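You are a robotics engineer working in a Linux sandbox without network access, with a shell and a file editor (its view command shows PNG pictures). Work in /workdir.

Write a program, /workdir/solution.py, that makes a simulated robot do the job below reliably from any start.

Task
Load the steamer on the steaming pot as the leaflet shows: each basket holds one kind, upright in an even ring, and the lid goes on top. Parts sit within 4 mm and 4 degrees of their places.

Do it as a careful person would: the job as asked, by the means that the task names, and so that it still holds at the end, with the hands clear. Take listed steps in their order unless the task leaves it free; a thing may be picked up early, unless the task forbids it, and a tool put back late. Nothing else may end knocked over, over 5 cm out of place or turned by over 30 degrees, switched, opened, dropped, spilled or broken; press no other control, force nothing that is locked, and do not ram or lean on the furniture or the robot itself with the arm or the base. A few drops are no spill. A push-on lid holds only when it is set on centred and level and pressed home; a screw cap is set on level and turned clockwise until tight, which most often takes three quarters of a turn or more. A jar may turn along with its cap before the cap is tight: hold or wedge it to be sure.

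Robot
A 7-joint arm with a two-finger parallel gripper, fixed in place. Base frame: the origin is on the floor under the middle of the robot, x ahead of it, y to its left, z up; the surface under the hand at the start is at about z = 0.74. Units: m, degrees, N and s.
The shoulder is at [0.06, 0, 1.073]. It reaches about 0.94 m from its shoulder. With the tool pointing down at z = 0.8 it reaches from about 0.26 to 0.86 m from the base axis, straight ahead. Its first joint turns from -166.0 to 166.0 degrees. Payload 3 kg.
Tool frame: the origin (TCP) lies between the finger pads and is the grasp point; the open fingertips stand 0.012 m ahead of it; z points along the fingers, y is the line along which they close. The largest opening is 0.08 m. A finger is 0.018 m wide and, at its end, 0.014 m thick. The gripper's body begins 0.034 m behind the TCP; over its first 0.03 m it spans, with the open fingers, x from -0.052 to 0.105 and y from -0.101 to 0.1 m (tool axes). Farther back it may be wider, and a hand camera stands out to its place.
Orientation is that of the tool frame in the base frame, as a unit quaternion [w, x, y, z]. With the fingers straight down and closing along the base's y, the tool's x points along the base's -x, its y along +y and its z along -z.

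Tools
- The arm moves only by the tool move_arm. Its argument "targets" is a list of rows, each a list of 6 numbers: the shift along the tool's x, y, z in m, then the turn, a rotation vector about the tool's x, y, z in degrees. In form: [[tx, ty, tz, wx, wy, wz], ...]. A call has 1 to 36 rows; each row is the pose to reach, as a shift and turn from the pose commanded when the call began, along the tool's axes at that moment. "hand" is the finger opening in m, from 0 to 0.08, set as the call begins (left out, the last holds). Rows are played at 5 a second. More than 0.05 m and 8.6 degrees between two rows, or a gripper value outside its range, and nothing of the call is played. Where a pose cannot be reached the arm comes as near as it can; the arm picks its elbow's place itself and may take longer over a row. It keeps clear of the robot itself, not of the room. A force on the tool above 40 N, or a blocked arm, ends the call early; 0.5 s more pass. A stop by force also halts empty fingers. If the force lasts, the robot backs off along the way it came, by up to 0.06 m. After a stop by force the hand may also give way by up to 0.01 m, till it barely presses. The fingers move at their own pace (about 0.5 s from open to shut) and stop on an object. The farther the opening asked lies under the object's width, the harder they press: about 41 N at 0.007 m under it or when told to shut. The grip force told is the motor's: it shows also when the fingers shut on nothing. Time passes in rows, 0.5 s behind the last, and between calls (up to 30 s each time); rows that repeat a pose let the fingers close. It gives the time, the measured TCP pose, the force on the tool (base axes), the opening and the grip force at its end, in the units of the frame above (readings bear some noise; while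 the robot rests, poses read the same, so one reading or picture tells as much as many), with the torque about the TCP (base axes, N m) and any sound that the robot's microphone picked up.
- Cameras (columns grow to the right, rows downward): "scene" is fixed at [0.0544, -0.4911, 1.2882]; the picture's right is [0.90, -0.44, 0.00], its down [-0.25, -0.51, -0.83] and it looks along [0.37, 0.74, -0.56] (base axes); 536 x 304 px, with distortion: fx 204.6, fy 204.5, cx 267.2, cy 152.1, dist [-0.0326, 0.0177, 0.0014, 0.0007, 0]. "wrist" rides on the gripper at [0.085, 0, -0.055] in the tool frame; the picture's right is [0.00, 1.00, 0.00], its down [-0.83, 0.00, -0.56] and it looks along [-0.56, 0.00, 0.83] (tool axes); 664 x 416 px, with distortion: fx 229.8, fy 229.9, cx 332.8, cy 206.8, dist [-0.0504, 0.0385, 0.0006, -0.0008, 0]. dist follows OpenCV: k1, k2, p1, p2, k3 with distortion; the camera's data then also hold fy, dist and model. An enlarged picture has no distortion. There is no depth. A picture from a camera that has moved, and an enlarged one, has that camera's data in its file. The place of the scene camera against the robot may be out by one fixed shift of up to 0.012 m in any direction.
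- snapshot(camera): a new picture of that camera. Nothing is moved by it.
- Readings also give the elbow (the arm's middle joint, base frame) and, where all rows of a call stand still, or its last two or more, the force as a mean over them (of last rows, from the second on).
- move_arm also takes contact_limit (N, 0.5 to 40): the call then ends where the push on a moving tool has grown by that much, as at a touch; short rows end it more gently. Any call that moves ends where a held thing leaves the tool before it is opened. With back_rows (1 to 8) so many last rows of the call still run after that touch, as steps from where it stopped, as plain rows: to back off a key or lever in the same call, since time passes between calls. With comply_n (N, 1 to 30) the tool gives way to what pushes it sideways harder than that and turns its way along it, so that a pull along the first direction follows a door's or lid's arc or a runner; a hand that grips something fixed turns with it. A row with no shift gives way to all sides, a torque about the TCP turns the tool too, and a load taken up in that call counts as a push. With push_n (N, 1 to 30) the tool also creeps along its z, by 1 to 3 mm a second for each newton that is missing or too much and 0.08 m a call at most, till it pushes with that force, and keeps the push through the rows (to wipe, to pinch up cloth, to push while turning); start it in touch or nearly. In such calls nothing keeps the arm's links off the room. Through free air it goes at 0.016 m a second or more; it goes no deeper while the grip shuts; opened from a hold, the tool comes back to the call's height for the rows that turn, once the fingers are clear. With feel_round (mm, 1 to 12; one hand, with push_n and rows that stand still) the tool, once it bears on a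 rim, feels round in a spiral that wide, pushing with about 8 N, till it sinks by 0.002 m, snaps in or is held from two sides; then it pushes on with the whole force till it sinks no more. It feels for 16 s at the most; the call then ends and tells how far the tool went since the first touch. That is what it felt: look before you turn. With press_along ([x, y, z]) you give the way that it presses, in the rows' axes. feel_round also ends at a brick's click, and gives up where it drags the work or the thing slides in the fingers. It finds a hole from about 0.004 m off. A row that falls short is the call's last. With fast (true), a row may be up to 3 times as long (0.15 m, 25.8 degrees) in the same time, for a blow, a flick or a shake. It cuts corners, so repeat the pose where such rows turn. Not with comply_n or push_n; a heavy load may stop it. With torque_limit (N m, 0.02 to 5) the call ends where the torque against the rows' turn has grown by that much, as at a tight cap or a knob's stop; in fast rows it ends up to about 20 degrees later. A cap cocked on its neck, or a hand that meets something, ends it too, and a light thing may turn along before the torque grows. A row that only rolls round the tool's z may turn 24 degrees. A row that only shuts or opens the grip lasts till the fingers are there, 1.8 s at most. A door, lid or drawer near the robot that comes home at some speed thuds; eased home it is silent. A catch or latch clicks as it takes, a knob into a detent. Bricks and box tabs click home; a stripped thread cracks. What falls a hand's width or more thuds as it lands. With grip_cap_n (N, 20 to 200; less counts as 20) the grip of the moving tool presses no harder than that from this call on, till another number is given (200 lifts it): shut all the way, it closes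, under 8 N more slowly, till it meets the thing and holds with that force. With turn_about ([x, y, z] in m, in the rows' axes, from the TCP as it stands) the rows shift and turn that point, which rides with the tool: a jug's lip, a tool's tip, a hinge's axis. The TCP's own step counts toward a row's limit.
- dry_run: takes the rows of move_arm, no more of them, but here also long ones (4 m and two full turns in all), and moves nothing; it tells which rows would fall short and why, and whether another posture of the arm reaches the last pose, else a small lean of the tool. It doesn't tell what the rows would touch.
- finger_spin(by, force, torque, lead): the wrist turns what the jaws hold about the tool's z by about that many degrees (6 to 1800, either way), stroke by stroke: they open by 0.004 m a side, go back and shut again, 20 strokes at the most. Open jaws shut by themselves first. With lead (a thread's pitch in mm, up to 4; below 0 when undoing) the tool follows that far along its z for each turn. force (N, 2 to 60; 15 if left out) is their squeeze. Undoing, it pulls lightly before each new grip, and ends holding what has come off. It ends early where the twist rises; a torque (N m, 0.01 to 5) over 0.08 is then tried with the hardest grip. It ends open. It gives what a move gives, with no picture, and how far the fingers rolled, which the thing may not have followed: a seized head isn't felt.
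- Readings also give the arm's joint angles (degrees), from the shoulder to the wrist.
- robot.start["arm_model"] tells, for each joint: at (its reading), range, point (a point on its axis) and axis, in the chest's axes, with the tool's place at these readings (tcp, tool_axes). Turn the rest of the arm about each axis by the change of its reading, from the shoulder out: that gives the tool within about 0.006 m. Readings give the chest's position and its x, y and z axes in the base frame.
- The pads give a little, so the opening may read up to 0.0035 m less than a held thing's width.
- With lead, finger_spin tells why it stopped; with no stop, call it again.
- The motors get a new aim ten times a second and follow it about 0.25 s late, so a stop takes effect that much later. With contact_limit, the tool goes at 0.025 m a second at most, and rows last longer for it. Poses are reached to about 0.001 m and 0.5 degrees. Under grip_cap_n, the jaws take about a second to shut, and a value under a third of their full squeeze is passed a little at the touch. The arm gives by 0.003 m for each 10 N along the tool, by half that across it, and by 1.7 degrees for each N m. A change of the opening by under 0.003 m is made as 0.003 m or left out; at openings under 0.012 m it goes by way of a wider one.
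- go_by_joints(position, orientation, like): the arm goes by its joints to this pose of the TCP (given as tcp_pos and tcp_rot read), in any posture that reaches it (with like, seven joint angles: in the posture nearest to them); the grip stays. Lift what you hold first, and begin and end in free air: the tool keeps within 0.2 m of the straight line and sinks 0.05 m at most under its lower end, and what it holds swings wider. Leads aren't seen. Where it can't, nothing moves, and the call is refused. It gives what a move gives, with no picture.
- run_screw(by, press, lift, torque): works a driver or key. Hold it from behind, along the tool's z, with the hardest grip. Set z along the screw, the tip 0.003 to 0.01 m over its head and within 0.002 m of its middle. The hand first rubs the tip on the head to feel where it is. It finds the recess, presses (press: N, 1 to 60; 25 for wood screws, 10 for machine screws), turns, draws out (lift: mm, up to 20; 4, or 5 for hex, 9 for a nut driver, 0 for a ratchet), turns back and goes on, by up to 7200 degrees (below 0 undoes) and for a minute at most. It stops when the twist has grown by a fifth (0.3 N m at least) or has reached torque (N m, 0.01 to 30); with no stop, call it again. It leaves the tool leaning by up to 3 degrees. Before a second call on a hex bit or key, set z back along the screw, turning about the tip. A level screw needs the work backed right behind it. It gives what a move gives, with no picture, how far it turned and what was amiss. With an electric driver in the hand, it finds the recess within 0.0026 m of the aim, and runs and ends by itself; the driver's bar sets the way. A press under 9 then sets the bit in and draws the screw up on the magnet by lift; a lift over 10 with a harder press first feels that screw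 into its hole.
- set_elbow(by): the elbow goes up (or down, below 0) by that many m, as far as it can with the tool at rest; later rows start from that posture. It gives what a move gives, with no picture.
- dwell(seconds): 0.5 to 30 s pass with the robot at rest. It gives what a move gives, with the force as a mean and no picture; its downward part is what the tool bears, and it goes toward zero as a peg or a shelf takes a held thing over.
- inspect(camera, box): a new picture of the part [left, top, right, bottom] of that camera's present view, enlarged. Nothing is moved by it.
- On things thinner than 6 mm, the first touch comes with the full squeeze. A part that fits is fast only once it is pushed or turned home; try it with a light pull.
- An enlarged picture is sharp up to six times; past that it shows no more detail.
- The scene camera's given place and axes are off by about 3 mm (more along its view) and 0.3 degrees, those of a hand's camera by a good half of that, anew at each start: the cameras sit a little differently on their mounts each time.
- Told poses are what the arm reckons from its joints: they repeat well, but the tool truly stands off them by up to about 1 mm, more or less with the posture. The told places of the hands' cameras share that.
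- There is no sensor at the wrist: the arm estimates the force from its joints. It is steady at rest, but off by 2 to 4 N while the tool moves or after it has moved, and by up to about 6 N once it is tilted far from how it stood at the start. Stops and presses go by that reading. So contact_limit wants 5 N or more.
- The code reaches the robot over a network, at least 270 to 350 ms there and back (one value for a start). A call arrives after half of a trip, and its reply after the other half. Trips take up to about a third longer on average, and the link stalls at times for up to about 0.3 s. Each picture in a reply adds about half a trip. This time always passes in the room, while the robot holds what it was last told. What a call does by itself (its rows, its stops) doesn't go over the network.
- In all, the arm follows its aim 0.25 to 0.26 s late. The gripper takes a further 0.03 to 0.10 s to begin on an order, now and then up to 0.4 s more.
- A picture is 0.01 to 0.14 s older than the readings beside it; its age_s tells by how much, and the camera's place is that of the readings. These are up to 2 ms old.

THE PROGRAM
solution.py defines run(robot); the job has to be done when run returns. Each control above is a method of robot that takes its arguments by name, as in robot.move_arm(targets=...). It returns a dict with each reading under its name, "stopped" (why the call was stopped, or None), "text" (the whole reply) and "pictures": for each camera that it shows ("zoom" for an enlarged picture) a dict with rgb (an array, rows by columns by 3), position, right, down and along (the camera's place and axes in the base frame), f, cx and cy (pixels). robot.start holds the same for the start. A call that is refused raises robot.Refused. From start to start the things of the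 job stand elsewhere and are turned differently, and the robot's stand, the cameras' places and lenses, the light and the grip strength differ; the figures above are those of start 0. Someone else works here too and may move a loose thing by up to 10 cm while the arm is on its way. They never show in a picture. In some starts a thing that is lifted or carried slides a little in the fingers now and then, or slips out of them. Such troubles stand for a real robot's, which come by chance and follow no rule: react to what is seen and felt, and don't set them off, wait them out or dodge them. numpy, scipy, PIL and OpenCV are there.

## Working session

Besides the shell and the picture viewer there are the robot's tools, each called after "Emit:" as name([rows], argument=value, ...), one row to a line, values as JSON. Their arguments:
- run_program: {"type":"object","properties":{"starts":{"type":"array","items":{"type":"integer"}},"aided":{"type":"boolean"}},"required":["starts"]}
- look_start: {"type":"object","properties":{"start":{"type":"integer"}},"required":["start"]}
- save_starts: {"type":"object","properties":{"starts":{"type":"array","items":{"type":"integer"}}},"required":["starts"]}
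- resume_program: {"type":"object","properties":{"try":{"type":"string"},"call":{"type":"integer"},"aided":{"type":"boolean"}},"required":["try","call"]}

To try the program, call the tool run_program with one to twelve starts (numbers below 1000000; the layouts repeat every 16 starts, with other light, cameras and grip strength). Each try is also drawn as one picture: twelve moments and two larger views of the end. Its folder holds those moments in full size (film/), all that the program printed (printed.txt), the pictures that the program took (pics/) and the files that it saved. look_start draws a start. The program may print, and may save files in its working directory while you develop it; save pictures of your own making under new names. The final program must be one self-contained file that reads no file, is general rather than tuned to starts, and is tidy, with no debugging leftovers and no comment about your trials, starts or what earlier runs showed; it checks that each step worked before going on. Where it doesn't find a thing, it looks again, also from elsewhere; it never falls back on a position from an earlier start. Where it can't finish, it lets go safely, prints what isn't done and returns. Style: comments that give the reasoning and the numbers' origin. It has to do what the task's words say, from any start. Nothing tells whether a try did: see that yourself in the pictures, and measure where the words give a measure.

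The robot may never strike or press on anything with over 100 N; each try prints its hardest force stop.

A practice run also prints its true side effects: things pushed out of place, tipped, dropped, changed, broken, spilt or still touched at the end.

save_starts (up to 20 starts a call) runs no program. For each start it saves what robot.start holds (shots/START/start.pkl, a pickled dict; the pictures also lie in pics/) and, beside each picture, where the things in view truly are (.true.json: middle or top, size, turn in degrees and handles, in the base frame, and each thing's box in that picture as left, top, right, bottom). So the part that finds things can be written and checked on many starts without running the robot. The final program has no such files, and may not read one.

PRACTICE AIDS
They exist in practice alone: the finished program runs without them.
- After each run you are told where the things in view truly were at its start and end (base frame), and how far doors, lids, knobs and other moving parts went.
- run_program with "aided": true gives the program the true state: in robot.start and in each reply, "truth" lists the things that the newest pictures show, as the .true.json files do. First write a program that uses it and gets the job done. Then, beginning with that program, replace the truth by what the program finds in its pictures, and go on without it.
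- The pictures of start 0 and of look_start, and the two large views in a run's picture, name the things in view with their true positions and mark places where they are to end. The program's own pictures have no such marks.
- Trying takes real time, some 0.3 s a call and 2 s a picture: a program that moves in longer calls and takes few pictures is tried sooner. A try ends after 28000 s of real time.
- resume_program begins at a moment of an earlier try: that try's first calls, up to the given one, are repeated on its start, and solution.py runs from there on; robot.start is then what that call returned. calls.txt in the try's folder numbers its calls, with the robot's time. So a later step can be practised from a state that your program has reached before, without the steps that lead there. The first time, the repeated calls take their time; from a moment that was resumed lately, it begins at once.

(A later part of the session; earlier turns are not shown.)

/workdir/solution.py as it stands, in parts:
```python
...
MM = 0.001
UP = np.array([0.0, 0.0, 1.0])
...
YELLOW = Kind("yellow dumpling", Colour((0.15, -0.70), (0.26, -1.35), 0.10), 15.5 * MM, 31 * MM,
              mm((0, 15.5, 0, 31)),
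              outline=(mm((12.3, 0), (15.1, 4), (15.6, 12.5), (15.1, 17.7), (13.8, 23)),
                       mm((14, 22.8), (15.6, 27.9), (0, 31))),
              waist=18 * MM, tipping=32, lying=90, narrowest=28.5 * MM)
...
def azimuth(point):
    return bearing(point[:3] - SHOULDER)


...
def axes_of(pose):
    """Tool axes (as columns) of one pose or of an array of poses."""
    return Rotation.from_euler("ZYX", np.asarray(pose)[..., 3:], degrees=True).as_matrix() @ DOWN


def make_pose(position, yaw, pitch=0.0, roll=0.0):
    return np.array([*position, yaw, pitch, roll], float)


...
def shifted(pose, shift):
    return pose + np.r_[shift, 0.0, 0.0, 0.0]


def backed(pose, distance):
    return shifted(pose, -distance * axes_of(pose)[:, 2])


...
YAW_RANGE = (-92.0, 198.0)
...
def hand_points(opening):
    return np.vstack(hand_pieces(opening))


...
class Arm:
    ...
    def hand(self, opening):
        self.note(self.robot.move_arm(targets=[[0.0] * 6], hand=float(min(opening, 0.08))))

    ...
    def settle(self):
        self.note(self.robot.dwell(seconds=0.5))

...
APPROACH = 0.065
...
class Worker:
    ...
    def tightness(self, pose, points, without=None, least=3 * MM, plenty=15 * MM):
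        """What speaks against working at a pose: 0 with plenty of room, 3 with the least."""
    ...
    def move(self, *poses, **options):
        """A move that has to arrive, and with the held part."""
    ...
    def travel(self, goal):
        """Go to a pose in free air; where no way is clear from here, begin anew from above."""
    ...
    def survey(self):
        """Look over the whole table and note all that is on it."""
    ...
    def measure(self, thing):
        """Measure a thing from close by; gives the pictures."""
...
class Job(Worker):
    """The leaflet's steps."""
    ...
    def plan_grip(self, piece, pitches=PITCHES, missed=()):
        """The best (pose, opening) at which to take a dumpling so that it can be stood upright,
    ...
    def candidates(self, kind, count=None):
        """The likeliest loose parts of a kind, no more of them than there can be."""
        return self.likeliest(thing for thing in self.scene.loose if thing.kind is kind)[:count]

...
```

```bash
cd /workdir && cat > work/hz.py <<'EOF'
import glob,sys,numpy as np
def series(f):
    S=[];cur=None
    for l in open(f):
        if l.startswith('#'): cur=[l[2:].strip()[:34],[]]; S.append(cur); continue
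        p=l.split()
        if p[0]=='W': continue
        g,asked=float(p[1]),float(p[2]); aim=g-round(g-asked)
        G=[float(x) for x in p[4:-1:2]]; F=[float(x) for x in p[5:-1:2]]
        cur[1].append((aim,G[-1],np.median(F)))
    return S
for r in sys.argv[1:]:
  for f in sorted(glob.glob('runs/%s_*/log.txt'%r)):
    for name,R in series(f):
        if not R or 'white' in name: continue
        s=''.join('L' if F>1.2 and G<a-.7 else 'n' if F>=.45 else '~' if F>.22 else '.' for a,G,F in R)
        c=''.join('%d'%np.clip(round((31-(G+F/.75))*2),0,9) if .22<F<1.5 else ' ' for a,G,F in R)
        a=''.join('%d'%np.clip(round((31-a)*2),0,9) for a,G,F in R)
        print(f[5:17].ljust(13),name[:7].ljust(7),s[:22].ljust(22),'aim',a[:22].ljust(22),'c',c[:22])
EOF
python3 work/hz.py 051 052 054
```

```text
051_start101  yellow  ~...n~..~~.nnLn~~n..Ln aim 1113322322244443352243 c 0   12  11 32 2223   1
051_start101  yellow  ..n.n...nLLLLLnnLnnn~n aim 1134322245433354434322 c     0              01 
051_start101  yellow  n...nn~nL~~..n.n~n~nnL aim 3022444434444635555766 c 0   2231 33  4 343444 
051_start51/  yellow  nn...~.....~n.n.~n..L~ aim 2111322334455563574476 c 00   1     53 4 44   5
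051_start51/  yellow  n.~..~n~.nn..n....~..n aim 2223022224446666868889 c 0 1  111 22  4    7  8
051_start51/  yellow  nnn.n~n.nnn..n.n.....L aim 3220111132200201111346 c 100 000 000  0 0      
051_start51/  yellow  ....n~..n.n~n...n.n..~ aim 2224433353544468868879 c     12  2 135   6 6  7
051_start53/  yellow  ~~LLnnnnnn.~nnL.~nn.L~ aim 2123322211022411342132 c 01  000000 101  100  1
051_start53/  yellow  n~.n.nn.~nnn~~n.L.Ln~n aim 1102021012211020201110 c 00 0 00 0000000    000
051_start53/  yellow  ..n.n...nn~..n.n...LLL aim 1130211132111302211424 c   0 0   000  0 0      
051_start95/  yellow  L..~~.~n~..n.~~..n..nn aim 1113224443365665775565 c    22 323  4 44  4  54
051_start95/  yellow  ..~~nn~.nnnLLLnnn.~~nL aim 1133222044333352524433 c   22101 222   212 322 
051_start95/  yellow  n~L~nn..nn~.~n.n.n~nnn aim 2222332022211312001332 c 01 010  000 10 0 01000
052_start101  frill [ nnnLLnnnn.n.Ln.n..nn   aim 43332413224466576667   c 110  0101 3  1      
052_start101  low [75 n.~....~n..nL~n~nnLn   aim 44666889999999999999   c 2 5    98  9 99999 9
052_start51/  frill [ .n~nLnL....nnn~LnLLn   aim 33344553346687799878   c  122 2     4566 6  5
052_start51/  low [70 nLnnnLLn.n~nL.L~LLnL   aim 43433324566676879899   c 1 001  1 455   6  6 
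052_start51/  side [4 LnLnnLLnLLnLLnLnnLnL   aim 44444323334444343343   c  1 11  1  0  1 01 1 
052_start51/  low [63 nLnn...nn..n~n..n~~n   aim 24433469999999999999   c 1 11   77  999  9999
052_start53/  frill [ .nLnLnnnLnnnnnn.nnnn   aim 32455554435565547665   c  3 3 223 223322 4444
052_start53/  low [75 nLnnLLLnnnnnn~nnnn~n   aim 43443535445555768768   c 1 22   1233434443455
052_start55/  low [58 nn.n.nnL~.nnnnnnnn~n   aim 33244654647676566656   c 11 2 32 4 3342323233
052_start55/  frill [ n.nnnnn.nnnnn~n.nnnn   aim 32443422443443424444   c 0   0 1  01 01      
052_start55/  low [71 n~nnnnnnnn~nLnnnnnn.   aim 44544644454656765654   c 1222 3212222 333332 
052_start91/  frill [ nnn.nn~nnnn.nn~.nLnn   aim 43343324333244346544   c 201 0010201 212 2 22
052_start91/  low [39 L.nn~nnnnnnLnnL.LnnL   aim 33655666766574647766   c   334223443 33   34 
052_start91/  side [7 LnLnnLL.n.nnnLL.n.n.   aim 44344322224454546688   c  1 10   0 222   5 6 
052_start95/  frill [ ~~.nnLLLn.L.nnnnnLnn   aim 44355444435365444343   c 22 30   1   12111 01
052_start95/  low [67 .~L.nLn.nLnLn~nnnnLn   aim 35556555766787757667   c  3  4 3 4 4 424254 3
052_start95/  side [5 L.nLnL~~n.LLLnL~~nnL   aim 33555455445755555566   c   3 2 333    2 4454 
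054_start101  0 [593. .n............         aim 13244444444444         c  1            
054_start101  1 [593. ..L...........         aim 02455555555555         c               
054_start101  0 [411. ~nn...........         aim 13444444444444         c 00            
054_start101  1 [411. ..............         aim 02444444444444         c               
054_start101  0 [759. ~LLLLLnLLLnLnL         aim 02335554555444         c 0           0 
054_start101  1 [759. ..............         aim 02333333333333         c               
054_start51/  0 [687. ..............         aim 13444444444444         c               
054_start51/  1 [687. ~.n~nLLLnLLLLL         aim 22433555345453         c 1 222         
054_start51/  0 [703. ~.............         aim 12444444444444         c 0             
054_start51/  1 [703. .LLLLLLLLLLLLL         aim 02444444444445         c               
054_start51/  0 [700. .n............         aim 13344444444444         c  1            
054_start51/  0 [470. .n~.~.........         aim 22433333333333         c  13 2         
054_start51/  1 [470. .LLnLLLLnLLLLL         aim 13343444444444         c               
054_start51/  0 [631. ..............         aim 23333333333333         c               
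054_start51/  1 [631. ~.............         aim 23444444444444         c 0             
054_start55/  0 [583. nnnnnnnnnnnnnn         aim 13434343434454         c 00010111110101
054_start55/  1 [583. .nnnnn~nnn~n~.         aim 13435435443544         c  010222222232 
054_start55/  0 [533. .~nnn~nn~nn~nn         aim 13344354435443         c  2122232212312
054_start55/  1 [533. .~n~nnn~~nnnnn         aim 13443544354454         c  1221222212232
054_start55/  0 [718. .n.nn~nnnnnn~n         aim 23344354354435         c  1 22222122221
054_start55/  1 [718. n.n~nn~~nnnn.n         aim 22435443544544         c 1 2222223112 2
054_start55/  0 [606. nnnnnnnnnnnnnn         aim 13435454543445         c 01111111220102
054_start55/  1 [606. ~.n~nn~~n~~nn~         aim 22435443444544         c 1 223122232222
054_start55/  0 [440. .~nnnnnn~..nn~         aim 13445445443544         c  11132233  222
054_start55/  1 [440. .nnn~~nn~nnn~n         aim 13344354434435         c  2122231212222
054_start60/  0 [759. n~LLLnn~......         aim 21343444444444         c 00   323      
054_start60/  1 [759. LL............         aim 23455555555555         c               
054_start60/  0 [697. .nnnnnLLn.....         aim 13445444544444         c  0011   4     
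054_start60/  1 [697. ..n~LLnLnLLn~n         aim 22435555555435         c   22  3 3  222
054_start60/  0 [439. ...nn~~.......         aim 13244353333333         c    2224       
054_start60/  1 [439. ...~n~n.nLnnn~         aim 13244444354435         c    3132 2 2215
054_start60/  0 [663. .L~LLnnnnnnLn~         aim 13245444435544         c   1  222213 33
054_start60/  1 [663. ..nnLLn~......         aim 21355535333333         c   12  25      
054_start60/  0 [713. ...Lnn~nnn....         aim 13354443553333         c     223134    
054_start60/  1 [713. .n.~..........         aim 13444444444444         c  3 2          
054_start91/  0 [468. ~LLLLnLLL~..~~         aim 13444445543554         c 0    0   2  43
054_start91/  1 [468. .n............         aim 02433333333333         c  1            
054_start91/  0 [749. nn~n.~........         aim 13354444444444         c 0021 3        
054_start91/  1 [749. .~~nnn........         aim 02444433333333         c  13222        
054_start91/  0 [396. ~..Ln.~n.Ln..n         aim 13354433354443         c 0   2 22  2  1
054_start91/  0 [536. ..............         aim 13444444444444         c               
054_start91/  1 [536. ..~...........         aim 22444444444444         c   3           
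054_start91/  0 [707. LLLLnLL.~nn~..         aim 23444454554444         c     2   4323  
054_start91/  1 [707. n~............         aim 22433333333333         c 11            
054_start95/  0 [785. n~nnn~nnnnn~nn         aim 22335554443335         c 01112332222212
054_start95/  1 [785. ...nnn.~nnnnn~         aim 12254433554433         c    322 2232222
054_start95/  0 [679. ..............         aim 13444444444444         c               
054_start95/  1 [679. ..nnnnnnnnnnnn         aim 22435544335544         c   211112210211
054_start95/  0 [655. .n~nnnnnnnnnnn         aim 13354443554443         c  1222221222122
054_start95/  1 [655. .~nnnnnnnnnnnn         aim 13354443554435         c  2122122230111
054_start95/  0 [515. ~~nnnnnnnnnnnn         aim 12443554445454         c 011112221  023
054_start95/  1 [515. ..nn~nnnn~nnnn         aim 02443554435544         c   222121221212
```

```bash
cd /workdir && cat > work/x19.py <<'EOF'

CONDS={'S':(23,0),'F':(34,0),'D':(23,5.5),'FD':(34,5.5)}
def run(robot):
    out=open('log.txt','w',buffering=1)
    job=Job(robot); job.survey(); arm=job.arm
    names=['D','S','FD','F','S','D','F','FD']; n=2*(int(abs(job.scene.stack[0].foot[0])*1e3)%4)
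    def rd(): r=arm.reading; return '%.1f %.1f'%(r['finger_gap']*1e3,r['grip_force'])
    for piece in job.candidates(YELLOW,5):
        try:
            job.measure(piece)
            plan=piece.tilt<3 and job.plan_grip(piece,[0.0])
            if not plan: continue
            poses=[plan[0]]
            for d in (90,-90):
                p=plan[0]+[0,0,0,d,0,0]
                if YAW_RANGE[0]<p[3]-azimuth(p)<YAW_RANGE[1] and job.tightness(p,hand_points(plan[1]),piece)<np.inf: poses.append(p); break
            for j,pose in enumerate(poses):
                if j: job.measure(piece)
                cond=names[n%8]; n+=1; z,x=CONDS[cond]
                pose=shifted(make_pose(piece.foot+z*MM*UP,pose[3]),axes_of(pose)[:,0]*x*MM)
                arm.hand(plan[1]); job.travel(backed(pose,APPROACH)); job.move(pose,step=0.01,contact_limit=10)
                print('#',cond,j,(piece.foot*1e3).round(),'yaw %.0f'%pose[3],file=out); none=0
                for k in range(24):
                    asked=29.2; wide=asked+4
                    arm.hand(wide*MM); g=arm.opening*1e3; asked=g-round(g-asked)
                    L=['%.2f'%wide,'%.1f'%g,'%.2f'%asked]; t=arm.reading['time']
                    arm.hand(asked*MM); L+=['%.1f'%(arm.reading['time']-t),rd()]; F=[arm.reading['grip_force']]
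                    for i in range(2): arm.settle(); L.append(rd()); F.append(arm.reading['grip_force'])
                    print(*L,0,file=out)
                    none=none+1 if np.median(F)<.22 else 0
                    if none>=4: break
                arm.hand(plan[1]); job.move(backed(arm.pose,APPROACH),step=0.015)
        except Setback as why: print('# skip',why,file=out)
EOF
cat src/p*.py work/x19.py > solution.py
```

```text
(no output)
```

Emit:
run_program(starts=[101,51,91,60,93,96,97,100,79,83])

```text
start 101: the program ran to its end; ended at 366 s after 229 calls; force stops 0; side effects: none; picture: runs/056_start101/film.png
truly, at the start (base frame, m): steaming pot middle [0.351, 0.384, 0.77], turned -48.0 degrees; bamboo basket middle [0.246, 0.588, 0.768], turned -46.0 degrees; white bun middle [0.693, 0.331, 0.756], turned 91.0 degrees; white bun middle [0.656, 0.175, 0.766], turned 163.0 degrees; white bun middle [0.606, 0.226, 0.766], turned 119.0 degrees; white bun middle [0.268, 0.218, 0.756], turned -159.0 degrees; bamboo basket middle [0.133, 0.809, 0.768], turned 26.0 degrees; round green dumpling middle [0.364, 0.206, 0.764], turned -64.0 degrees; round green dumpling middle [0.193, 0.32, 0.754], turned 27.0 degrees; round green dumpling middle [0.472, 0.097, 0.764], turned 18.0 degrees; round green dumpling middle [0.482, 0.264, 0.764], turned -140.0 degrees; bamboo basket middle [0.127, 0.445, 0.768], turned 41.0 degrees; open yellow dumpling middle [0.592, 0.319, 0.765], turned -173.0 degrees; open yellow dumpling middle [0.758, 0.17, 0.755], turned 115.0 degrees; open yellow dumpling middle [0.473, 0.376, 0.755], turned -130.0 degrees; open yellow dumpling middle [0.411, 0.038, 0.755], turned -158.0 degrees
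truly, at the end (base frame, m): steaming pot middle [0.351, 0.384, 0.77], turned -48.0 degrees; bamboo basket middle [0.246, 0.588, 0.768], turned -46.0 degrees; white bun middle [0.693, 0.331, 0.756], turned 91.0 degrees; white bun middle [0.656, 0.175, 0.766], turned 163.0 degrees; white bun middle [0.606, 0.226, 0.766], turned 119.0 degrees; white bun middle [0.268, 0.218, 0.756], turned -159.0 degrees; bamboo basket middle [0.133, 0.809, 0.768], turned 26.0 degrees; round green dumpling middle [0.364, 0.206, 0.764], turned -64.0 degrees; round green dumpling middle [0.193, 0.32, 0.754], turned 27.0 degrees; round green dumpling middle [0.472, 0.097, 0.764], turned 18.0 degrees; round green dumpling middle [0.482, 0.264, 0.764], turned -140.0 degrees; bamboo basket middle [0.127, 0.445, 0.768], turned 41.0 degrees; open yellow dumpling middle [0.593, 0.32, 0.765], turned -174.0 degrees; open yellow dumpling middle [0.758, 0.17, 0.755], turned 113.0 degrees; open yellow dumpling middle [0.473, 0.376, 0.755], turned -130.0 degrees; open yellow dumpling middle [0.41, 0.039, 0.755], turned -158.0 degrees

start 51: the program ran to its end; ended at 718 s after 472 calls; force stops 0; side effects: none; picture: runs/056_start51/film.png
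truly, at the start (base frame, m): steaming pot middle [0.432, 0.476, 0.77], turned -45.0 degrees; bamboo basket middle [0.33, 0.65, 0.768], turned -43.0 degrees; white bun middle [0.596, 0.404, 0.766], turned -51.0 degrees; white bun middle [0.618, 0.198, 0.766], turned 75.0 degrees; white bun middle [0.707, 0.164, 0.761], turned -65.0 degrees; white bun middle [0.701, 0.08, 0.756], turned -48.0 degrees; bamboo basket middle [0.225, 0.848, 0.768], turned 102.0 degrees; round green dumpling middle [0.843, 0.226, 0.754], turned -165.0 degrees; round green dumpling middle [0.503, 0.346, 0.764], turned -89.0 degrees; round green dumpling middle [0.433, 0.274, 0.764], turned -79.0 degrees; round green dumpling middle [0.765, 0.459, 0.754], turned -162.0 degrees; bamboo basket middle [0.187, 0.518, 0.768], turned 36.0 degrees; open yellow dumpling middle [0.687, 0.324, 0.765], turned -103.0 degrees; open yellow dumpling middle [0.704, 0.261, 0.765], turned 2.0 degrees; open yellow dumpling middle [0.632, 0.029, 0.755], turned 153.0 degrees; open yellow dumpling middle [0.471, 0.123, 0.755], turned -61.0 degrees
truly, at the end (base frame, m): steaming pot middle [0.432, 0.476, 0.77], turned -45.0 degrees; bamboo basket middle [0.33, 0.65, 0.768], turned -43.0 degrees; white bun middle [0.596, 0.404, 0.766], turned -51.0 degrees; white bun middle [0.618, 0.198, 0.766], turned 75.0 degrees; white bun middle [0.707, 0.164, 0.761], turned -63.0 degrees; white bun middle [0.701, 0.08, 0.756], turned -48.0 degrees; bamboo basket middle [0.225, 0.848, 0.768], turned 102.0 degrees; round green dumpling middle [0.843, 0.226, 0.754], turned -165.0 degrees; round green dumpling middle [0.503, 0.346, 0.764], turned -89.0 degrees; round green dumpling middle [0.433, 0.274, 0.764], turned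 -79.0 degrees; round green dumpling middle [0.765, 0.459, 0.754], turned -162.0 degrees; bamboo basket middle [0.187, 0.518, 0.768], turned 36.0 degrees; open yellow dumpling middle [0.686, 0.323, 0.765], turned -110.0 degrees; open yellow dumpling middle [0.703, 0.26, 0.765], turned 6.0 degrees; open yellow dumpling middle [0.632, 0.027, 0.755], turned 148.0 degrees; open yellow dumpling middle [0.474, 0.12, 0.755], turned -75.0 degrees

start 91: the program ran to its end; ended at 777 s after 516 calls; force stops 0; side effects: none; picture: runs/056_start91/film.png
truly, at the start (base frame, m): steaming pot middle [0.465, 0.346, 0.77], turned -42.0 degrees; bamboo basket middle [0.369, 0.533, 0.768], turned -47.0 degrees; white bun middle [0.787, 0.053, 0.756], turned -165.0 degrees; white bun middle [0.687, 0.116, 0.766], turned -88.0 degrees; white bun middle [0.568, 0.13, 0.766], turned -9.0 degrees; white bun middle [0.655, 0.038, 0.766], turned -8.0 degrees; bamboo basket middle [0.29, 0.743, 0.768], turned 69.0 degrees; round green dumpling middle [0.823, 0.315, 0.754], turned -84.0 degrees; round green dumpling middle [0.343, 0.235, 0.754], turned 103.0 degrees; round green dumpling middle [0.81, 0.126, 0.759], turned 179.0 degrees; round green dumpling middle [0.679, 0.253, 0.764], turned 145.0 degrees; bamboo basket middle [0.231, 0.414, 0.768], turned 42.0 degrees; open yellow dumpling middle [0.75, 0.299, 0.755], turned -56.0 degrees; open yellow dumpling middle [0.708, -0.051, 0.755], turned 179.0 degrees; open yellow dumpling middle [0.396, 0.182, 0.755], turned 5.0 degrees; open yellow dumpling middle [0.536, -0.006, 0.755], turned 131.0 degrees
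truly, at the end (base frame, m): steaming pot middle [0.465, 0.346, 0.77], turned -42.0 degrees; bamboo basket middle [0.369, 0.533, 0.768], turned -47.0 degrees; white bun middle [0.787, 0.053, 0.756], turned -165.0 degrees; white bun middle [0.687, 0.116, 0.766], turned -88.0 degrees; white bun middle [0.568, 0.13, 0.766], turned -9.0 degrees; white bun middle [0.655, 0.038, 0.766], turned -8.0 degrees; bamboo basket middle [0.29, 0.743, 0.768], turned 69.0 degrees; round green dumpling middle [0.823, 0.315, 0.754], turned -84.0 degrees; round green dumpling middle [0.343, 0.235, 0.754], turned 103.0 degrees; round green dumpling middle [0.811, 0.126, 0.759], turned 179.0 degrees; round green dumpling middle [0.679, 0.253, 0.764], turned 145.0 degrees; bamboo basket middle [0.231, 0.414, 0.768], turned 42.0 degrees; open yellow dumpling middle [0.749, 0.299, 0.755], turned -55.0 degrees; open yellow dumpling middle [0.707, -0.05, 0.755], turned 175.0 degrees; open yellow dumpling middle [0.396, 0.183, 0.755], turned 19.0 degrees; open yellow dumpling middle [0.537, -0.007, 0.755], turned 143.0 degrees

start 60: the program ran to its end; ended at 827 s after 577 calls; force stops 0; side effects: none; picture: runs/056_start60/film.png
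truly, at the start (base frame, m): steaming pot middle [0.439, 0.474, 0.77], turned -41.0 degrees; bamboo basket middle [0.338, 0.641, 0.768], turned -40.0 degrees; white bun middle [0.468, 0.135, 0.756], turned 29.0 degrees; white bun middle [0.549, 0.395, 0.766], turned 16.0 degrees; white bun middle [0.623, 0.08, 0.761], turned -118.0 degrees; white bun middle [0.76, 0.452, 0.756], turned -7.0 degrees; bamboo basket middle [0.235, 0.838, 0.768], turned 47.0 degrees; round green dumpling middle [0.631, 0.199, 0.764], turned -91.0 degrees; round green dumpling middle [0.53, 0.105, 0.759], turned 133.0 degrees; round green dumpling middle [0.478, 0.308, 0.764], turned 151.0 degrees; round green dumpling middle [0.36, 0.24, 0.754], turned 142.0 degrees; bamboo basket middle [0.194, 0.513, 0.768], turned 35.0 degrees; open yellow dumpling middle [0.759, 0.279, 0.765], turned -67.0 degrees; open yellow dumpling middle [0.439, 0.264, 0.765], turned 36.0 degrees; open yellow dumpling middle [0.713, 0.109, 0.755], turned 41.0 degrees; open yellow dumpling middle [0.663, 0.375, 0.765], turned -138.0 degrees
truly, at the end (base frame, m): steaming pot middle [0.439, 0.474, 0.77], turned -41.0 degrees; bamboo basket middle [0.338, 0.641, 0.768], turned -40.0 degrees; white bun middle [0.468, 0.135, 0.756], turned 29.0 degrees; white bun middle [0.549, 0.395, 0.766], turned 16.0 degrees; white bun middle [0.624, 0.079, 0.761], turned -120.0 degrees; white bun middle [0.76, 0.452, 0.756], turned -7.0 degrees; bamboo basket middle [0.235, 0.838, 0.768], turned 47.0 degrees; round green dumpling middle [0.631, 0.199, 0.764], turned -91.0 degrees; round green dumpling middle [0.53, 0.105, 0.759], turned 133.0 degrees; round green dumpling middle [0.478, 0.308, 0.764], turned 151.0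 degrees; round green dumpling middle [0.36, 0.24, 0.754], turned 142.0 degrees; bamboo basket middle [0.194, 0.513, 0.768], turned 35.0 degrees; open yellow dumpling middle [0.76, 0.279, 0.765], turned -71.0 degrees; open yellow dumpling middle [0.439, 0.264, 0.765], turned 36.0 degrees; open yellow dumpling middle [0.713, 0.11, 0.755], turned 27.0 degrees; open yellow dumpling middle [0.662, 0.376, 0.765], turned -127.0 degrees

start 93: the program ran to its end; ended at 1430 s after 1006 calls; force stops 0; side effects: none; picture: runs/056_start93/film.png
truly, at the start (base frame, m): steaming pot middle [0.357, 0.464, 0.77], turned -45.0 degrees; bamboo basket middle [0.267, 0.639, 0.768], turned -44.0 degrees; white bun middle [0.686, 0.281, 0.766], turned -86.0 degrees; white bun middle [0.537, 0.24, 0.766], turned 130.0 degrees; white bun middle [0.707, 0.433, 0.756], turned 7.0 degrees; white bun middle [0.261, 0.303, 0.756], turned 10.0 degrees; bamboo basket middle [0.149, 0.845, 0.768], turned -19.0 degrees; round green dumpling middle [0.445, 0.351, 0.764], turned 174.0 degrees; round green dumpling middle [0.482, 0.196, 0.764], turned -74.0 degrees; round green dumpling middle [0.712, 0.173, 0.754], turned 50.0 degrees; round green dumpling middle [0.58, 0.365, 0.764], turned 73.0 degrees; bamboo basket middle [0.122, 0.508, 0.768], turned 36.0 degrees; open yellow dumpling middle [0.379, 0.257, 0.765], turned 99.0 degrees; open yellow dumpling middle [0.285, 0.228, 0.755], turned -164.0 degrees; open yellow dumpling middle [0.218, 0.385, 0.755], turned 77.0 degrees; open yellow dumpling middle [0.534, 0.32, 0.765], turned 93.0 degrees
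truly, at the end (base frame, m): steaming pot middle [0.357, 0.464, 0.77], turned -45.0 degrees; bamboo basket middle [0.267, 0.639, 0.768], turned -44.0 degrees; white bun middle [0.686, 0.281, 0.766], turned -86.0 degrees; white bun middle [0.537, 0.24, 0.766], turned 130.0 degrees; white bun middle [0.707, 0.433, 0.756], turned 7.0 degrees; white bun middle [0.261, 0.303, 0.756], turned 10.0 degrees; bamboo basket middle [0.149, 0.845, 0.768], turned -19.0 degrees; round green dumpling middle [0.445, 0.351, 0.764], turned 174.0 degrees; round green dumpling middle [0.481, 0.196, 0.764], turned -74.0 degrees; round green dumpling middle [0.712, 0.173, 0.754], turned 50.0 degrees; round green dumpling middle [0.58, 0.365, 0.764], turned 73.0 degrees; bamboo basket middle [0.122, 0.508, 0.768], turned 36.0 degrees; open yellow dumpling middle [0.379, 0.258, 0.765], turned 99.0 degrees; open yellow dumpling middle [0.284, 0.228, 0.755], turned -152.0 degrees; open yellow dumpling middle [0.22, 0.384, 0.755], turned 65.0 degrees; open yellow dumpling middle [0.534, 0.321, 0.765], turned 90.0 degrees

start 96: the program ran to its end; ended at 934 s after 604 calls; force stops 0; side effects: none; picture: runs/056_start96/film.png
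truly, at the start (base frame, m): steaming pot middle [0.58, 0.03, 0.77], turned -90.0 degrees; bamboo basket middle [0.65, 0.23, 0.768], turned -93.0 degrees; white bun middle [0.702, -0.085, 0.762], turned -111.0 degrees; white bun middle [0.839, -0.243, 0.756], turned -92.0 degrees; white bun middle [0.637, -0.334, 0.766], turned -18.0 degrees; white bun middle [0.417, 0.045, 0.756], turned 104.0 degrees; bamboo basket middle [0.75, 0.429, 0.768], turned -103.0 degrees; round green dumpling middle [0.611, -0.109, 0.764], turned 98.0 degrees; round green dumpling middle [0.459, -0.152, 0.764], turned -125.0 degrees; round green dumpling middle [0.506, -0.403, 0.754], turned 149.0 degrees; round green dumpling middle [0.374, -0.155, 0.754], turned 163.0 degrees; bamboo basket middle [0.45, 0.225, 0.768], turned -10.0 degrees; open yellow dumpling middle [0.431, -0.349, 0.765], turned 13.0 degrees; open yellow dumpling middle [0.74, -0.198, 0.756], turned 90.0 degrees; open yellow dumpling middle [0.727, 0.06, 0.755], turned 168.0 degrees; open yellow dumpling middle [0.769, -0.274, 0.755], turned -147.0 degrees
truly, at the end (base frame, m): steaming pot middle [0.58, 0.03, 0.77], turned -90.0 degrees; bamboo basket middle [0.65, 0.23, 0.768], turned -93.0 degrees; white bun middle [0.702, -0.085, 0.761], turned -107.0 degrees; white bun middle [0.839, -0.243, 0.756], turned -92.0 degrees; white bun middle [0.637, -0.334, 0.766], turned -18.0 degrees; white bun middle [0.417, 0.045, 0.756], turned 104.0 degrees; bamboo basket middle [0.75, 0.429, 0.768], turned -103.0 degrees; round green dumpling middle [0.611, -0.109, 0.764], turned 98.0 degrees; round green dumpling middle [0.459, -0.152, 0.764], turned -125.0 degrees; round green dumpling middle [0.506, -0.403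, 0.754], turned 149.0 degrees; round green dumpling middle [0.374, -0.155, 0.754], turned 163.0 degrees; bamboo basket middle [0.45, 0.225, 0.768], turned -10.0 degrees; open yellow dumpling middle [0.432, -0.35, 0.765], turned 17.0 degrees; open yellow dumpling middle [0.74, -0.198, 0.756], turned 90.0 degrees; open yellow dumpling middle [0.727, 0.06, 0.755], turned 170.0 degrees; open yellow dumpling middle [0.769, -0.272, 0.755], turned -161.0 degrees

start 97: the program ran to its end; ended at 1282 s after 892 calls; force stops 0; side effects: none; picture: runs/056_start97/film.png
truly, at the start (base frame, m): steaming pot middle [0.555, 0.018, 0.77], turned -96.0 degrees; bamboo basket middle [0.622, 0.224, 0.768], turned -85.0 degrees; white bun middle [0.493, -0.269, 0.766], turned -13.0 degrees; white bun middle [0.325, -0.076, 0.756], turned 165.0 degrees; white bun middle [0.394, 0.087, 0.756], turned -113.0 degrees; white bun middle [0.711, -0.193, 0.756], turned 13.0 degrees; bamboo basket middle [0.618, 0.438, 0.768], turned -22.0 degrees; round green dumpling middle [0.387, -0.323, 0.764], turned 129.0 degrees; round green dumpling middle [0.4, -0.088, 0.76], turned -12.0 degrees; round green dumpling middle [0.326, -0.143, 0.754], turned -106.0 degrees; round green dumpling middle [0.378, -0.243, 0.764], turned -9.0 degrees; bamboo basket middle [0.397, 0.231, 0.768], turned -9.0 degrees; open yellow dumpling middle [0.348, -0.451, 0.755], turned -154.0 degrees; open yellow dumpling middle [0.478, -0.436, 0.755], turned -162.0 degrees; open yellow dumpling middle [0.554, -0.262, 0.765], turned 27.0 degrees; open yellow dumpling middle [0.696, -0.274, 0.755], turned -153.0 degrees
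truly, at the end (base frame, m): steaming pot middle [0.555, 0.018, 0.77], turned -96.0 degrees; bamboo basket middle [0.622, 0.224, 0.768], turned -85.0 degrees; white bun middle [0.493, -0.269, 0.766], turned -13.0 degrees; white bun middle [0.325, -0.076, 0.756], turned 165.0 degrees; white bun middle [0.394, 0.087, 0.756], turned -113.0 degrees; white bun middle [0.711, -0.193, 0.756], turned 13.0 degrees; bamboo basket middle [0.618, 0.438, 0.768], turned -22.0 degrees; round green dumpling middle [0.387, -0.323, 0.764], turned 129.0 degrees; round green dumpling middle [0.4, -0.088, 0.759], turned -13.0 degrees; round green dumpling middle [0.326, -0.143, 0.754], turned -106.0 degrees; round green dumpling middle [0.378, -0.243, 0.764], turned -9.0 degrees; bamboo basket middle [0.397, 0.231, 0.768], turned -9.0 degrees; open yellow dumpling middle [0.347, -0.45, 0.755], turned -142.0 degrees; open yellow dumpling middle [0.48, -0.437, 0.755], turned -169.0 degrees; open yellow dumpling middle [0.554, -0.262, 0.765], turned 28.0 degrees; open yellow dumpling middle [0.695, -0.274, 0.755], turned -141.0 degrees

start 100: the program ran to its end; ended at 491 s after 309 calls; force stops 0; side effects: none; picture: runs/056_start100/film.png
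truly, at the start (base frame, m): steaming pot middle [0.321, 0.399, 0.77], turned -46.0 degrees; bamboo basket middle [0.242, 0.593, 0.768], turned -48.0 degrees; white bun middle [0.48, 0.275, 0.766], turned -102.0 degrees; white bun middle [0.41, 0.057, 0.756], turned -23.0 degrees; white bun middle [0.261, 0.219, 0.756], turned -43.0 degrees; white bun middle [0.37, 0.113, 0.756], turned -57.0 degrees; bamboo basket middle [0.18, 0.852, 0.768], turned 25.0 degrees; round green dumpling middle [0.62, 0.253, 0.764], turned 94.0 degrees; round green dumpling middle [0.556, 0.318, 0.764], turned 80.0 degrees; round green dumpling middle [0.358, 0.192, 0.764], turned -138.0 degrees; round green dumpling middle [0.181, 0.324, 0.754], turned -52.0 degrees; bamboo basket middle [0.074, 0.482, 0.768], turned 34.0 degrees; open yellow dumpling middle [0.673, 0.434, 0.755], turned 30.0 degrees; open yellow dumpling middle [0.452, 0.108, 0.765], turned -50.0 degrees; open yellow dumpling middle [0.543, 0.184, 0.765], turned 170.0 degrees; open yellow dumpling middle [0.312, 0.141, 0.755], turned 67.0 degrees
truly, at the end (base frame, m): steaming pot middle [0.321, 0.399, 0.77], turned -46.0 degrees; bamboo basket middle [0.242, 0.593, 0.768], turned -48.0 degrees; white bun middle [0.48, 0.275, 0.766], turned -102.0 degrees; white bun middle [0.41, 0.057, 0.756], turned -23.0 degrees; white bun middle [0.261, 0.219, 0.756], turned -43.0 degrees; white bun middle [0.37, 0.113, 0.756], turned -57.0 degrees; bamboo basket middle [0.18, 0.852, 0.768], turned 25.0 degrees; round green dumpling middle [0.556, 0.318, 0.764], turned 80.0 degrees; round green dumpling middle [0.358, 0.192, 0.764], turned -138.0 degrees; round green dumpling middle [0.181, 0.324, 0.754], turned -52.0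 degrees; bamboo basket middle [0.074, 0.482, 0.768], turned 34.0 degrees; open yellow dumpling middle [0.673, 0.434, 0.755], turned 30.0 degrees; open yellow dumpling middle [0.312, 0.141, 0.755], turned 67.0 degrees; bamboo lid middle [-0.083, 0.658, 0.769], turned 20.0 degrees; square board middle [0.491, 0.23, 0.745], turned -45.0 degrees; leaflet middle [0.495, 0.64, 0.873], turned -42.0 degrees

start 79: the program ran to its end; ended at 1095 s after 779 calls; force stops 0; side effects: none; picture: runs/056_start79/film.png
truly, at the start (base frame, m): steaming pot middle [0.494, 0.461, 0.77], turned -42.0 degrees; bamboo basket middle [0.404, 0.644, 0.768], turned -41.0 degrees; white bun middle [0.6, 0.251, 0.766], turned -165.0 degrees; white bun middle [0.668, 0.287, 0.766], turned -166.0 degrees; white bun middle [0.687, 0.025, 0.756], turned 12.0 degrees; white bun middle [0.8, 0.132, 0.756], turned -177.0 degrees; bamboo basket middle [0.294, 0.834, 0.768], turned -132.0 degrees; round green dumpling middle [0.806, 0.345, 0.759], turned -111.0 degrees; round green dumpling middle [0.57, 0.314, 0.764], turned -125.0 degrees; round green dumpling middle [0.609, 0.069, 0.754], turned -47.0 degrees; round green dumpling middle [0.454, 0.238, 0.754], turned 123.0 degrees; bamboo basket middle [0.265, 0.513, 0.768], turned 35.0 degrees; open yellow dumpling middle [0.623, 0.458, 0.755], turned 45.0 degrees; open yellow dumpling middle [0.785, 0.263, 0.765], turned -27.0 degrees; open yellow dumpling middle [0.514, 0.166, 0.755], turned 95.0 degrees; open yellow dumpling middle [0.678, 0.161, 0.765], turned 63.0 degrees
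truly, at the end (base frame, m): steaming pot middle [0.494, 0.461, 0.77], turned -42.0 degrees; bamboo basket middle [0.404, 0.644, 0.768], turned -41.0 degrees; white bun middle [0.6, 0.251, 0.766], turned -165.0 degrees; white bun middle [0.668, 0.287, 0.766], turned -166.0 degrees; white bun middle [0.687, 0.025, 0.756], turned 12.0 degrees; white bun middle [0.8, 0.132, 0.756], turned -177.0 degrees; bamboo basket middle [0.294, 0.834, 0.768], turned -132.0 degrees; round green dumpling middle [0.808, 0.347, 0.759], turned -114.0 degrees; round green dumpling middle [0.57, 0.314, 0.764], turned -125.0 degrees; round green dumpling middle [0.609, 0.069, 0.754], turned -47.0 degrees; round green dumpling middle [0.454, 0.238, 0.754], turned 123.0 degrees; bamboo basket middle [0.265, 0.513, 0.768], turned 35.0 degrees; open yellow dumpling middle [0.623, 0.458, 0.755], turned 45.0 degrees; open yellow dumpling middle [0.785, 0.264, 0.765], turned -30.0 degrees; open yellow dumpling middle [0.513, 0.167, 0.755], turned 92.0 degrees; open yellow dumpling middle [0.677, 0.161, 0.765], turned 64.0 degrees

start 83: the program ran to its end; ended at 876 s after 599 calls; force stops 0; side effects: none; picture: runs/056_start83/film.png
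truly, at the start (base frame, m): steaming pot middle [0.432, 0.476, 0.77], turned -45.0 degrees; bamboo basket middle [0.33, 0.65, 0.768], turned -43.0 degrees; white bun middle [0.596, 0.404, 0.766], turned -51.0 degrees; white bun middle [0.618, 0.198, 0.766], turned 75.0 degrees; white bun middle [0.707, 0.164, 0.761], turned -65.0 degrees; white bun middle [0.701, 0.08, 0.756], turned -48.0 degrees; bamboo basket middle [0.224, 0.848, 0.768], turned 102.0 degrees; round green dumpling middle [0.843, 0.227, 0.754], turned -165.0 degrees; round green dumpling middle [0.503, 0.347, 0.764], turned -89.0 degrees; round green dumpling middle [0.433, 0.274, 0.764], turned -79.0 degrees; round green dumpling middle [0.765, 0.46, 0.754], turned -162.0 degrees; bamboo basket middle [0.187, 0.518, 0.768], turned 36.0 degrees; open yellow dumpling middle [0.687, 0.324, 0.765], turned -103.0 degrees; open yellow dumpling middle [0.703, 0.261, 0.765], turned 2.0 degrees; open yellow dumpling middle [0.632, 0.029, 0.755], turned 153.0 degrees; open yellow dumpling middle [0.471, 0.123, 0.755], turned -61.0 degrees
truly, at the end (base frame, m): steaming pot middle [0.432, 0.476, 0.77], turned -45.0 degrees; bamboo basket middle [0.33, 0.65, 0.768], turned -43.0 degrees; white bun middle [0.596, 0.404, 0.766], turned -51.0 degrees; white bun middle [0.618, 0.198, 0.766], turned 75.0 degrees; white bun middle [0.707, 0.164, 0.761], turned -63.0 degrees; white bun middle [0.701, 0.08, 0.756], turned -48.0 degrees; bamboo basket middle [0.224, 0.848, 0.768], turned 102.0 degrees; round green dumpling middle [0.843, 0.227, 0.754], turned -165.0 degrees; round green dumpling middle [0.503, 0.347, 0.764], turned -89.0 degrees; round green dumpling middle [0.433, 0.274, 0.764], turned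 -79.0 degrees; round green dumpling middle [0.765, 0.46, 0.754], turned -162.0 degrees; bamboo basket middle [0.187, 0.518, 0.768], turned 36.0 degrees; open yellow dumpling middle [0.688, 0.324, 0.765], turned -104.0 degrees; open yellow dumpling middle [0.704, 0.262, 0.765], turned 3.0 degrees; open yellow dumpling middle [0.632, 0.029, 0.755], turned 154.0 degrees; open yellow dumpling middle [0.468, 0.124, 0.755], turned -72.0 degrees
```

```bash
cd /workdir && python3 work/hz.py 056 | awk '{printf "%s %s %s %s\n",$2,substr($1,10),$3,$0}' | cut -c1-200 | python3 -c "
import sys,re
rows=[]
for l in sys.stdin:
    m=re.match(r'(\S+) (\S+) \S+ \S+\s+.{7} (\S+)\s+aim (\S+)',l)
    rows.append((m[1],m[2],m[3],m[4]))
for r in sorted(rows): print('%-3s %-5s %-23s %s'%r)
"
```

```text
D   100   nnnn....                33444444
D   101   ....                    3444
D   51/   LLL....                 4443444
D   51/   LLLLLnLLLLLLLL....      443344334434444444
D   60/   Lnnnn~....              3544343333
D   60/   nn.n~n....              4445443333
D   79/   nnnnnnnnnnnnnnnnnnn~.n  3434343434344444444335
D   79/   nnn~nnnnn~nnn~~n.n~...  3544334343544335444433
D   83/   nnnnnnnnnnnnnnnLnnnnnn  4433433443343344433443
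D   83/   nnnnnnnnnnnnnnnnnnnnnn  3343344334334433443343
D   91/   L....                   33444
D   91/   LLLLLLnL....            344444444444
D   91/   ~~~n....                33344333
D   93/   nnnnnnn~nn.~nnnnnnn~nn  4344344344334433344334
D   93/   ~nn~nnnnnnnnnnnnnnnnnn  3433433433443344344343
D   96/   LnLnL.n....             43434443333
D   96/   Lnnn..n~.Ln~L~~LnnLnnL  3433344435334334334334
D   97/   nnn.nnn~nnnn~n.n~nnnnn  3433434333433334333433
D   97/   nnnnnnnnLnn~~.nn.nnn.~  4343434334333343334333
F   100   n~.LLn~~~nnnLL~nn~n~nL  3334433333344433333444
F   101   n....                   55555
F   101   nnL....                 3343444
F   51/   ....                    3333
F   51/   LL....                  444444
F   51/   LLLLLLLLLL....          34434443444333
F   60/   LLnL.n.nn.nn....        3443454443353333
F   60/   LnLnn~....              3443333333
F   79/   nnnnnnnnnnnnnnnnnnnnnn  5434354343543435434354
F   79/   nnn~nnn~....            334435433333
F   83/   LL....                  444444
F   83/   nLnLn....               444444333
F   83/   nnn....                 4443333
F   91/   LLLLLLnLnLLLLLLL~n~n..  3444444343444444433544
F   91/   nLLnn....               434343333
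F   93/   nnnnnnnn~nnn~nn~nnnnnn  3344334334433433443344
F   93/   ~nnnnnnnnnnnnnnnnnnnn.  3433433433433433433433
F   96/   .Lnn....                35353333
F   96/   nLnLnLnLLnLnLnLnLnLnLn  3434343433434343434343
F   97/   nL.nnnnnnnnnnnnnnn~nnn  4334343443443434343434
F   97/   nnnnnnnnnnnnnnnnnnnnnn  3343434343434343434343
FD  100   ~~~L.~....              3344443333
FD  101   ....                    4333
FD  101   n....                   54333
FD  51/   n....                   34444
FD  51/   n.n~.~....              3333343333
FD  60/   LLLnnLnL....            344443444444
FD  60/   nnLn~nn....             35433443333
FD  79/   nnnnnnnnnnnnnnnnnnnnnn  3445444345343454434534
FD  79/   nnnnnnnnnnnnnnnnnnnnnn  4344543435434354343543
FD  83/   n....                   33444
FD  83/   nnLnL.n~n....           3444434333333
FD  91/   LnL.~nnn~~....          35434444333333
FD  91/   L~n....                 3444333
FD  93/   nnnnnnnnnnnnnnnnnnnnnn  3433433433433433433433
FD  93/   nnnnnnnnnnnnnnnnnnnnnn  4334343343443433434434
FD  93/   nnnnnnnn~nnn~nn~nnnnn~  3433433443443443343443
FD  96/   L.n~....                34433333
FD  97/   nnnnnnnnnnnnnnnnnnnnnn  4343434343434343434343
FD  97/   nnn~n~.nnnnnnnnn~nn~nn  3343433334334443343343
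S   100   nn.nnnn....             43343433333
S   101   n....                   43444
S   51/   LLLLLn.~n..n....        4444434444443333
S   51/   nn....                  334444
S   60/   LnLLLnnnLLnnL.L.n~.nn.  3434454433443343354444
S   60/   nnnn....                45433333
S   60/   nnn~.~~....             35444444444
S   79/   nnnnnn~nnnn~~nn~~nnn~n  5443354335443354435443
S   79/   nnnn~....               354433333
S   83/   nn....                  433333
S   83/   n~.nnn~.~nnL~nn~L~nn~~  3334433334443344433443
S   91/   LLLn....                44444333
S   91/   nnLLL....               344343333
S   93/   nnnnn~~n~nnnnnnnn~~~nn  3433443334433344333443
S   93/   ~nn~~nnnn~nn~~nn.nnnnn  3443334433443334433344
S   96/   nnLLnLnLnnLnLn~L~~~...  4334443433434334334444
S   96/   ~n~LL~nL~L~nLnnn~nn.~~  3334533434334354335433
S   97/   nnnnnnnnnnnnnnnLnn~nnn  4343434343434333333334
S   97/   n~nn.~nnnn~nn~~nn~~nn.  3343334333343334333433
```

```bash
cd /workdir && cat > work/hz2.py <<'EOF'
import glob,numpy as np,sys
sys.argv=sys.argv[:1]
exec(open('work/hz.py').read())
rows=[];first=[]
for f in sorted(glob.glob('runs/056_*/log.txt')):
    for name,R in series(f):
        if not R: continue
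        F=np.array([r[2] for r in R]); dented=len(R)>=4 and (F[-4:]<.22).all()
        n=len(R)-3 if dented else len(R)
        for i,(a,G,Fi) in enumerate(R[:n]): rows.append((a,Fi,dented and i==n-1,i,f[14:17] in('101','51/','91/','60/','83/','100','96/')))
rows=np.array(rows,float)
for sens in (1,0):
  print('sensitive' if sens else 'calm')
  for lo in np.arange(28.6,29.8,.2):
    m=(rows[:,0]>=lo)&(rows[:,0]<lo+.2)&(rows[:,4]==sens); e=m&(rows[:,3]<3)
    if m.sum(): print(' %.1f n %3d dent %.2f ok %.2f | first three: n %2d dent %.2f ok %.2f medF %.1f'%(lo,m.sum(),rows[m,2].mean(),(rows[m,1]>=.55).mean(),e.sum(),rows[e,2].mean() if e.any() else -1,(rows[e,1]>=.55).mean() if e.any() else -1,np.median(rows[e,1]) if e.any() else -1))
for i in range(6):
    m=(rows[:,3]==i)&(rows[:,4]==1); print(i,m.sum(),'dent %.2f ok %.2f'%(rows[m,2].mean(),(rows[m,1]>=.55).mean()))
EOF
python3 work/hz2.py; for s in 101 51; do grep -B1 -A1 -m3 -E "^#" runs/056_start$s/log.txt >/dev/null; done; awk '/^#/{print;n=0;next} n++<3' runs/056_start101/log.txt
```

```text
sensitive
 28.6 n  98 dent 0.05 ok 0.84 | first three: n 27 dent 0.15 ok 0.81 medF 1.3
 28.8 n  26 dent 0.08 ok 0.88 | first three: n  6 dent 0.00 ok 1.00 medF 2.2
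 29.0 n 112 dent 0.08 ok 0.73 | first three: n 39 dent 0.05 ok 0.87 medF 2.0
 29.2 n 115 dent 0.14 ok 0.56 | first three: n 32 dent 0.12 ok 0.78 medF 1.2
 29.4 n 104 dent 0.07 ok 0.56 | first three: n 30 dent 0.03 ok 0.57 medF 0.7
 29.6 n  30 dent 0.17 ok 0.40 | first three: n 13 dent 0.15 ok 0.46 medF 0.5
calm
 28.6 n  38 dent 0.00 ok 1.00 | first three: n  6 dent 0.00 ok 1.00 medF 1.4
 28.8 n  88 dent 0.00 ok 0.88 | first three: n 14 dent 0.00 ok 0.79 medF 0.9
 29.0 n 138 dent 0.01 ok 0.88 | first three: n 17 dent 0.00 ok 1.00 medF 1.0
 29.2 n  46 dent 0.00 ok 0.70 | first three: n  6 dent 0.00 ok 1.00 medF 1.4
 29.4 n  90 dent 0.02 ok 0.71 | first three: n 12 dent 0.00 ok 0.92 medF 0.7
 29.6 n 163 dent 0.00 ok 0.53 | first three: n 20 dent 0.00 ok 0.70 medF 0.8
0 53 dent 0.06 ok 0.81
1 50 dent 0.12 ok 0.70
2 44 dent 0.09 ok 0.73
3 40 dent 0.10 ok 0.80
4 36 dent 0.17 ok 0.58
5 30 dent 0.10 ok 0.60
# F 0 [592. 318. 749.] yaw 21
33.20 33.7 28.70 1.1 28.4 0.1 28.6 0.9 28.6 0.7 0
33.20 33.7 28.70 1.0 28.7 0.1 28.7 0.5 28.7 0.2 0
33.20 33.7 28.70 1.1 28.7 0.0 28.7 0.2 28.7 0.0 0
# FD 1 [593. 319. 749.] yaw 111
33.20 33.7 28.70 1.1 28.9 0.9 28.9 0.8 29.1 1.0 0
33.20 33.0 29.00 1.9 28.7 0.0 28.7 0.2 28.7 0.0 0
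33.20 32.6 29.60 1.5 29.8 0.1 29.8 0.0 29.8 0.0 0
# D 0 [411.  38. 739.] yaw 112
33.20 32.6 29.60 1.6 30.1 0.1 30.1 0.0 30.1 0.1 0
33.20 33.2 29.20 1.5 29.1 0.0 29.1 0.1 29.1 0.1 0
33.20 33.2 29.20 1.5 29.1 0.1 29.1 0.1 29.1 0.2 0
# S 1 [410.  38. 739.] yaw 202
33.20 33.2 29.20 1.5 29.4 1.6 29.4 1.0 29.4 1.4 0
33.20 33.3 29.30 1.0 23.3 14.2 28.7 0.1 28.7 0.0 0
33.20 32.8 28.80 1.1 28.7 0.0 28.7 0.0 28.7 0.1 0
# FD 0 [759. 169. 739.] yaw 8
33.20 32.8 28.80 2.1 28.6 0.1 28.6 0.1 28.6 0.1 0
33.20 33.5 29.50 1.1 29.6 0.0 29.6 0.0 29.6 0.0 0
33.20 33.5 29.50 1.2 29.6 0.0 29.6 0.0 29.6 0.2 0
# F 1 [759. 170. 739.] yaw 98
33.20 33.5 29.50 1.0 29.8 0.8 29.8 0.8 29.8 0.7 0
33.20 32.6 29.60 1.1 29.9 0.5 29.9 0.9 29.9 1.1 0
33.20 33.0 29.00 1.5 27.4 2.3 27.4 2.0 27.4 2.2 0
```

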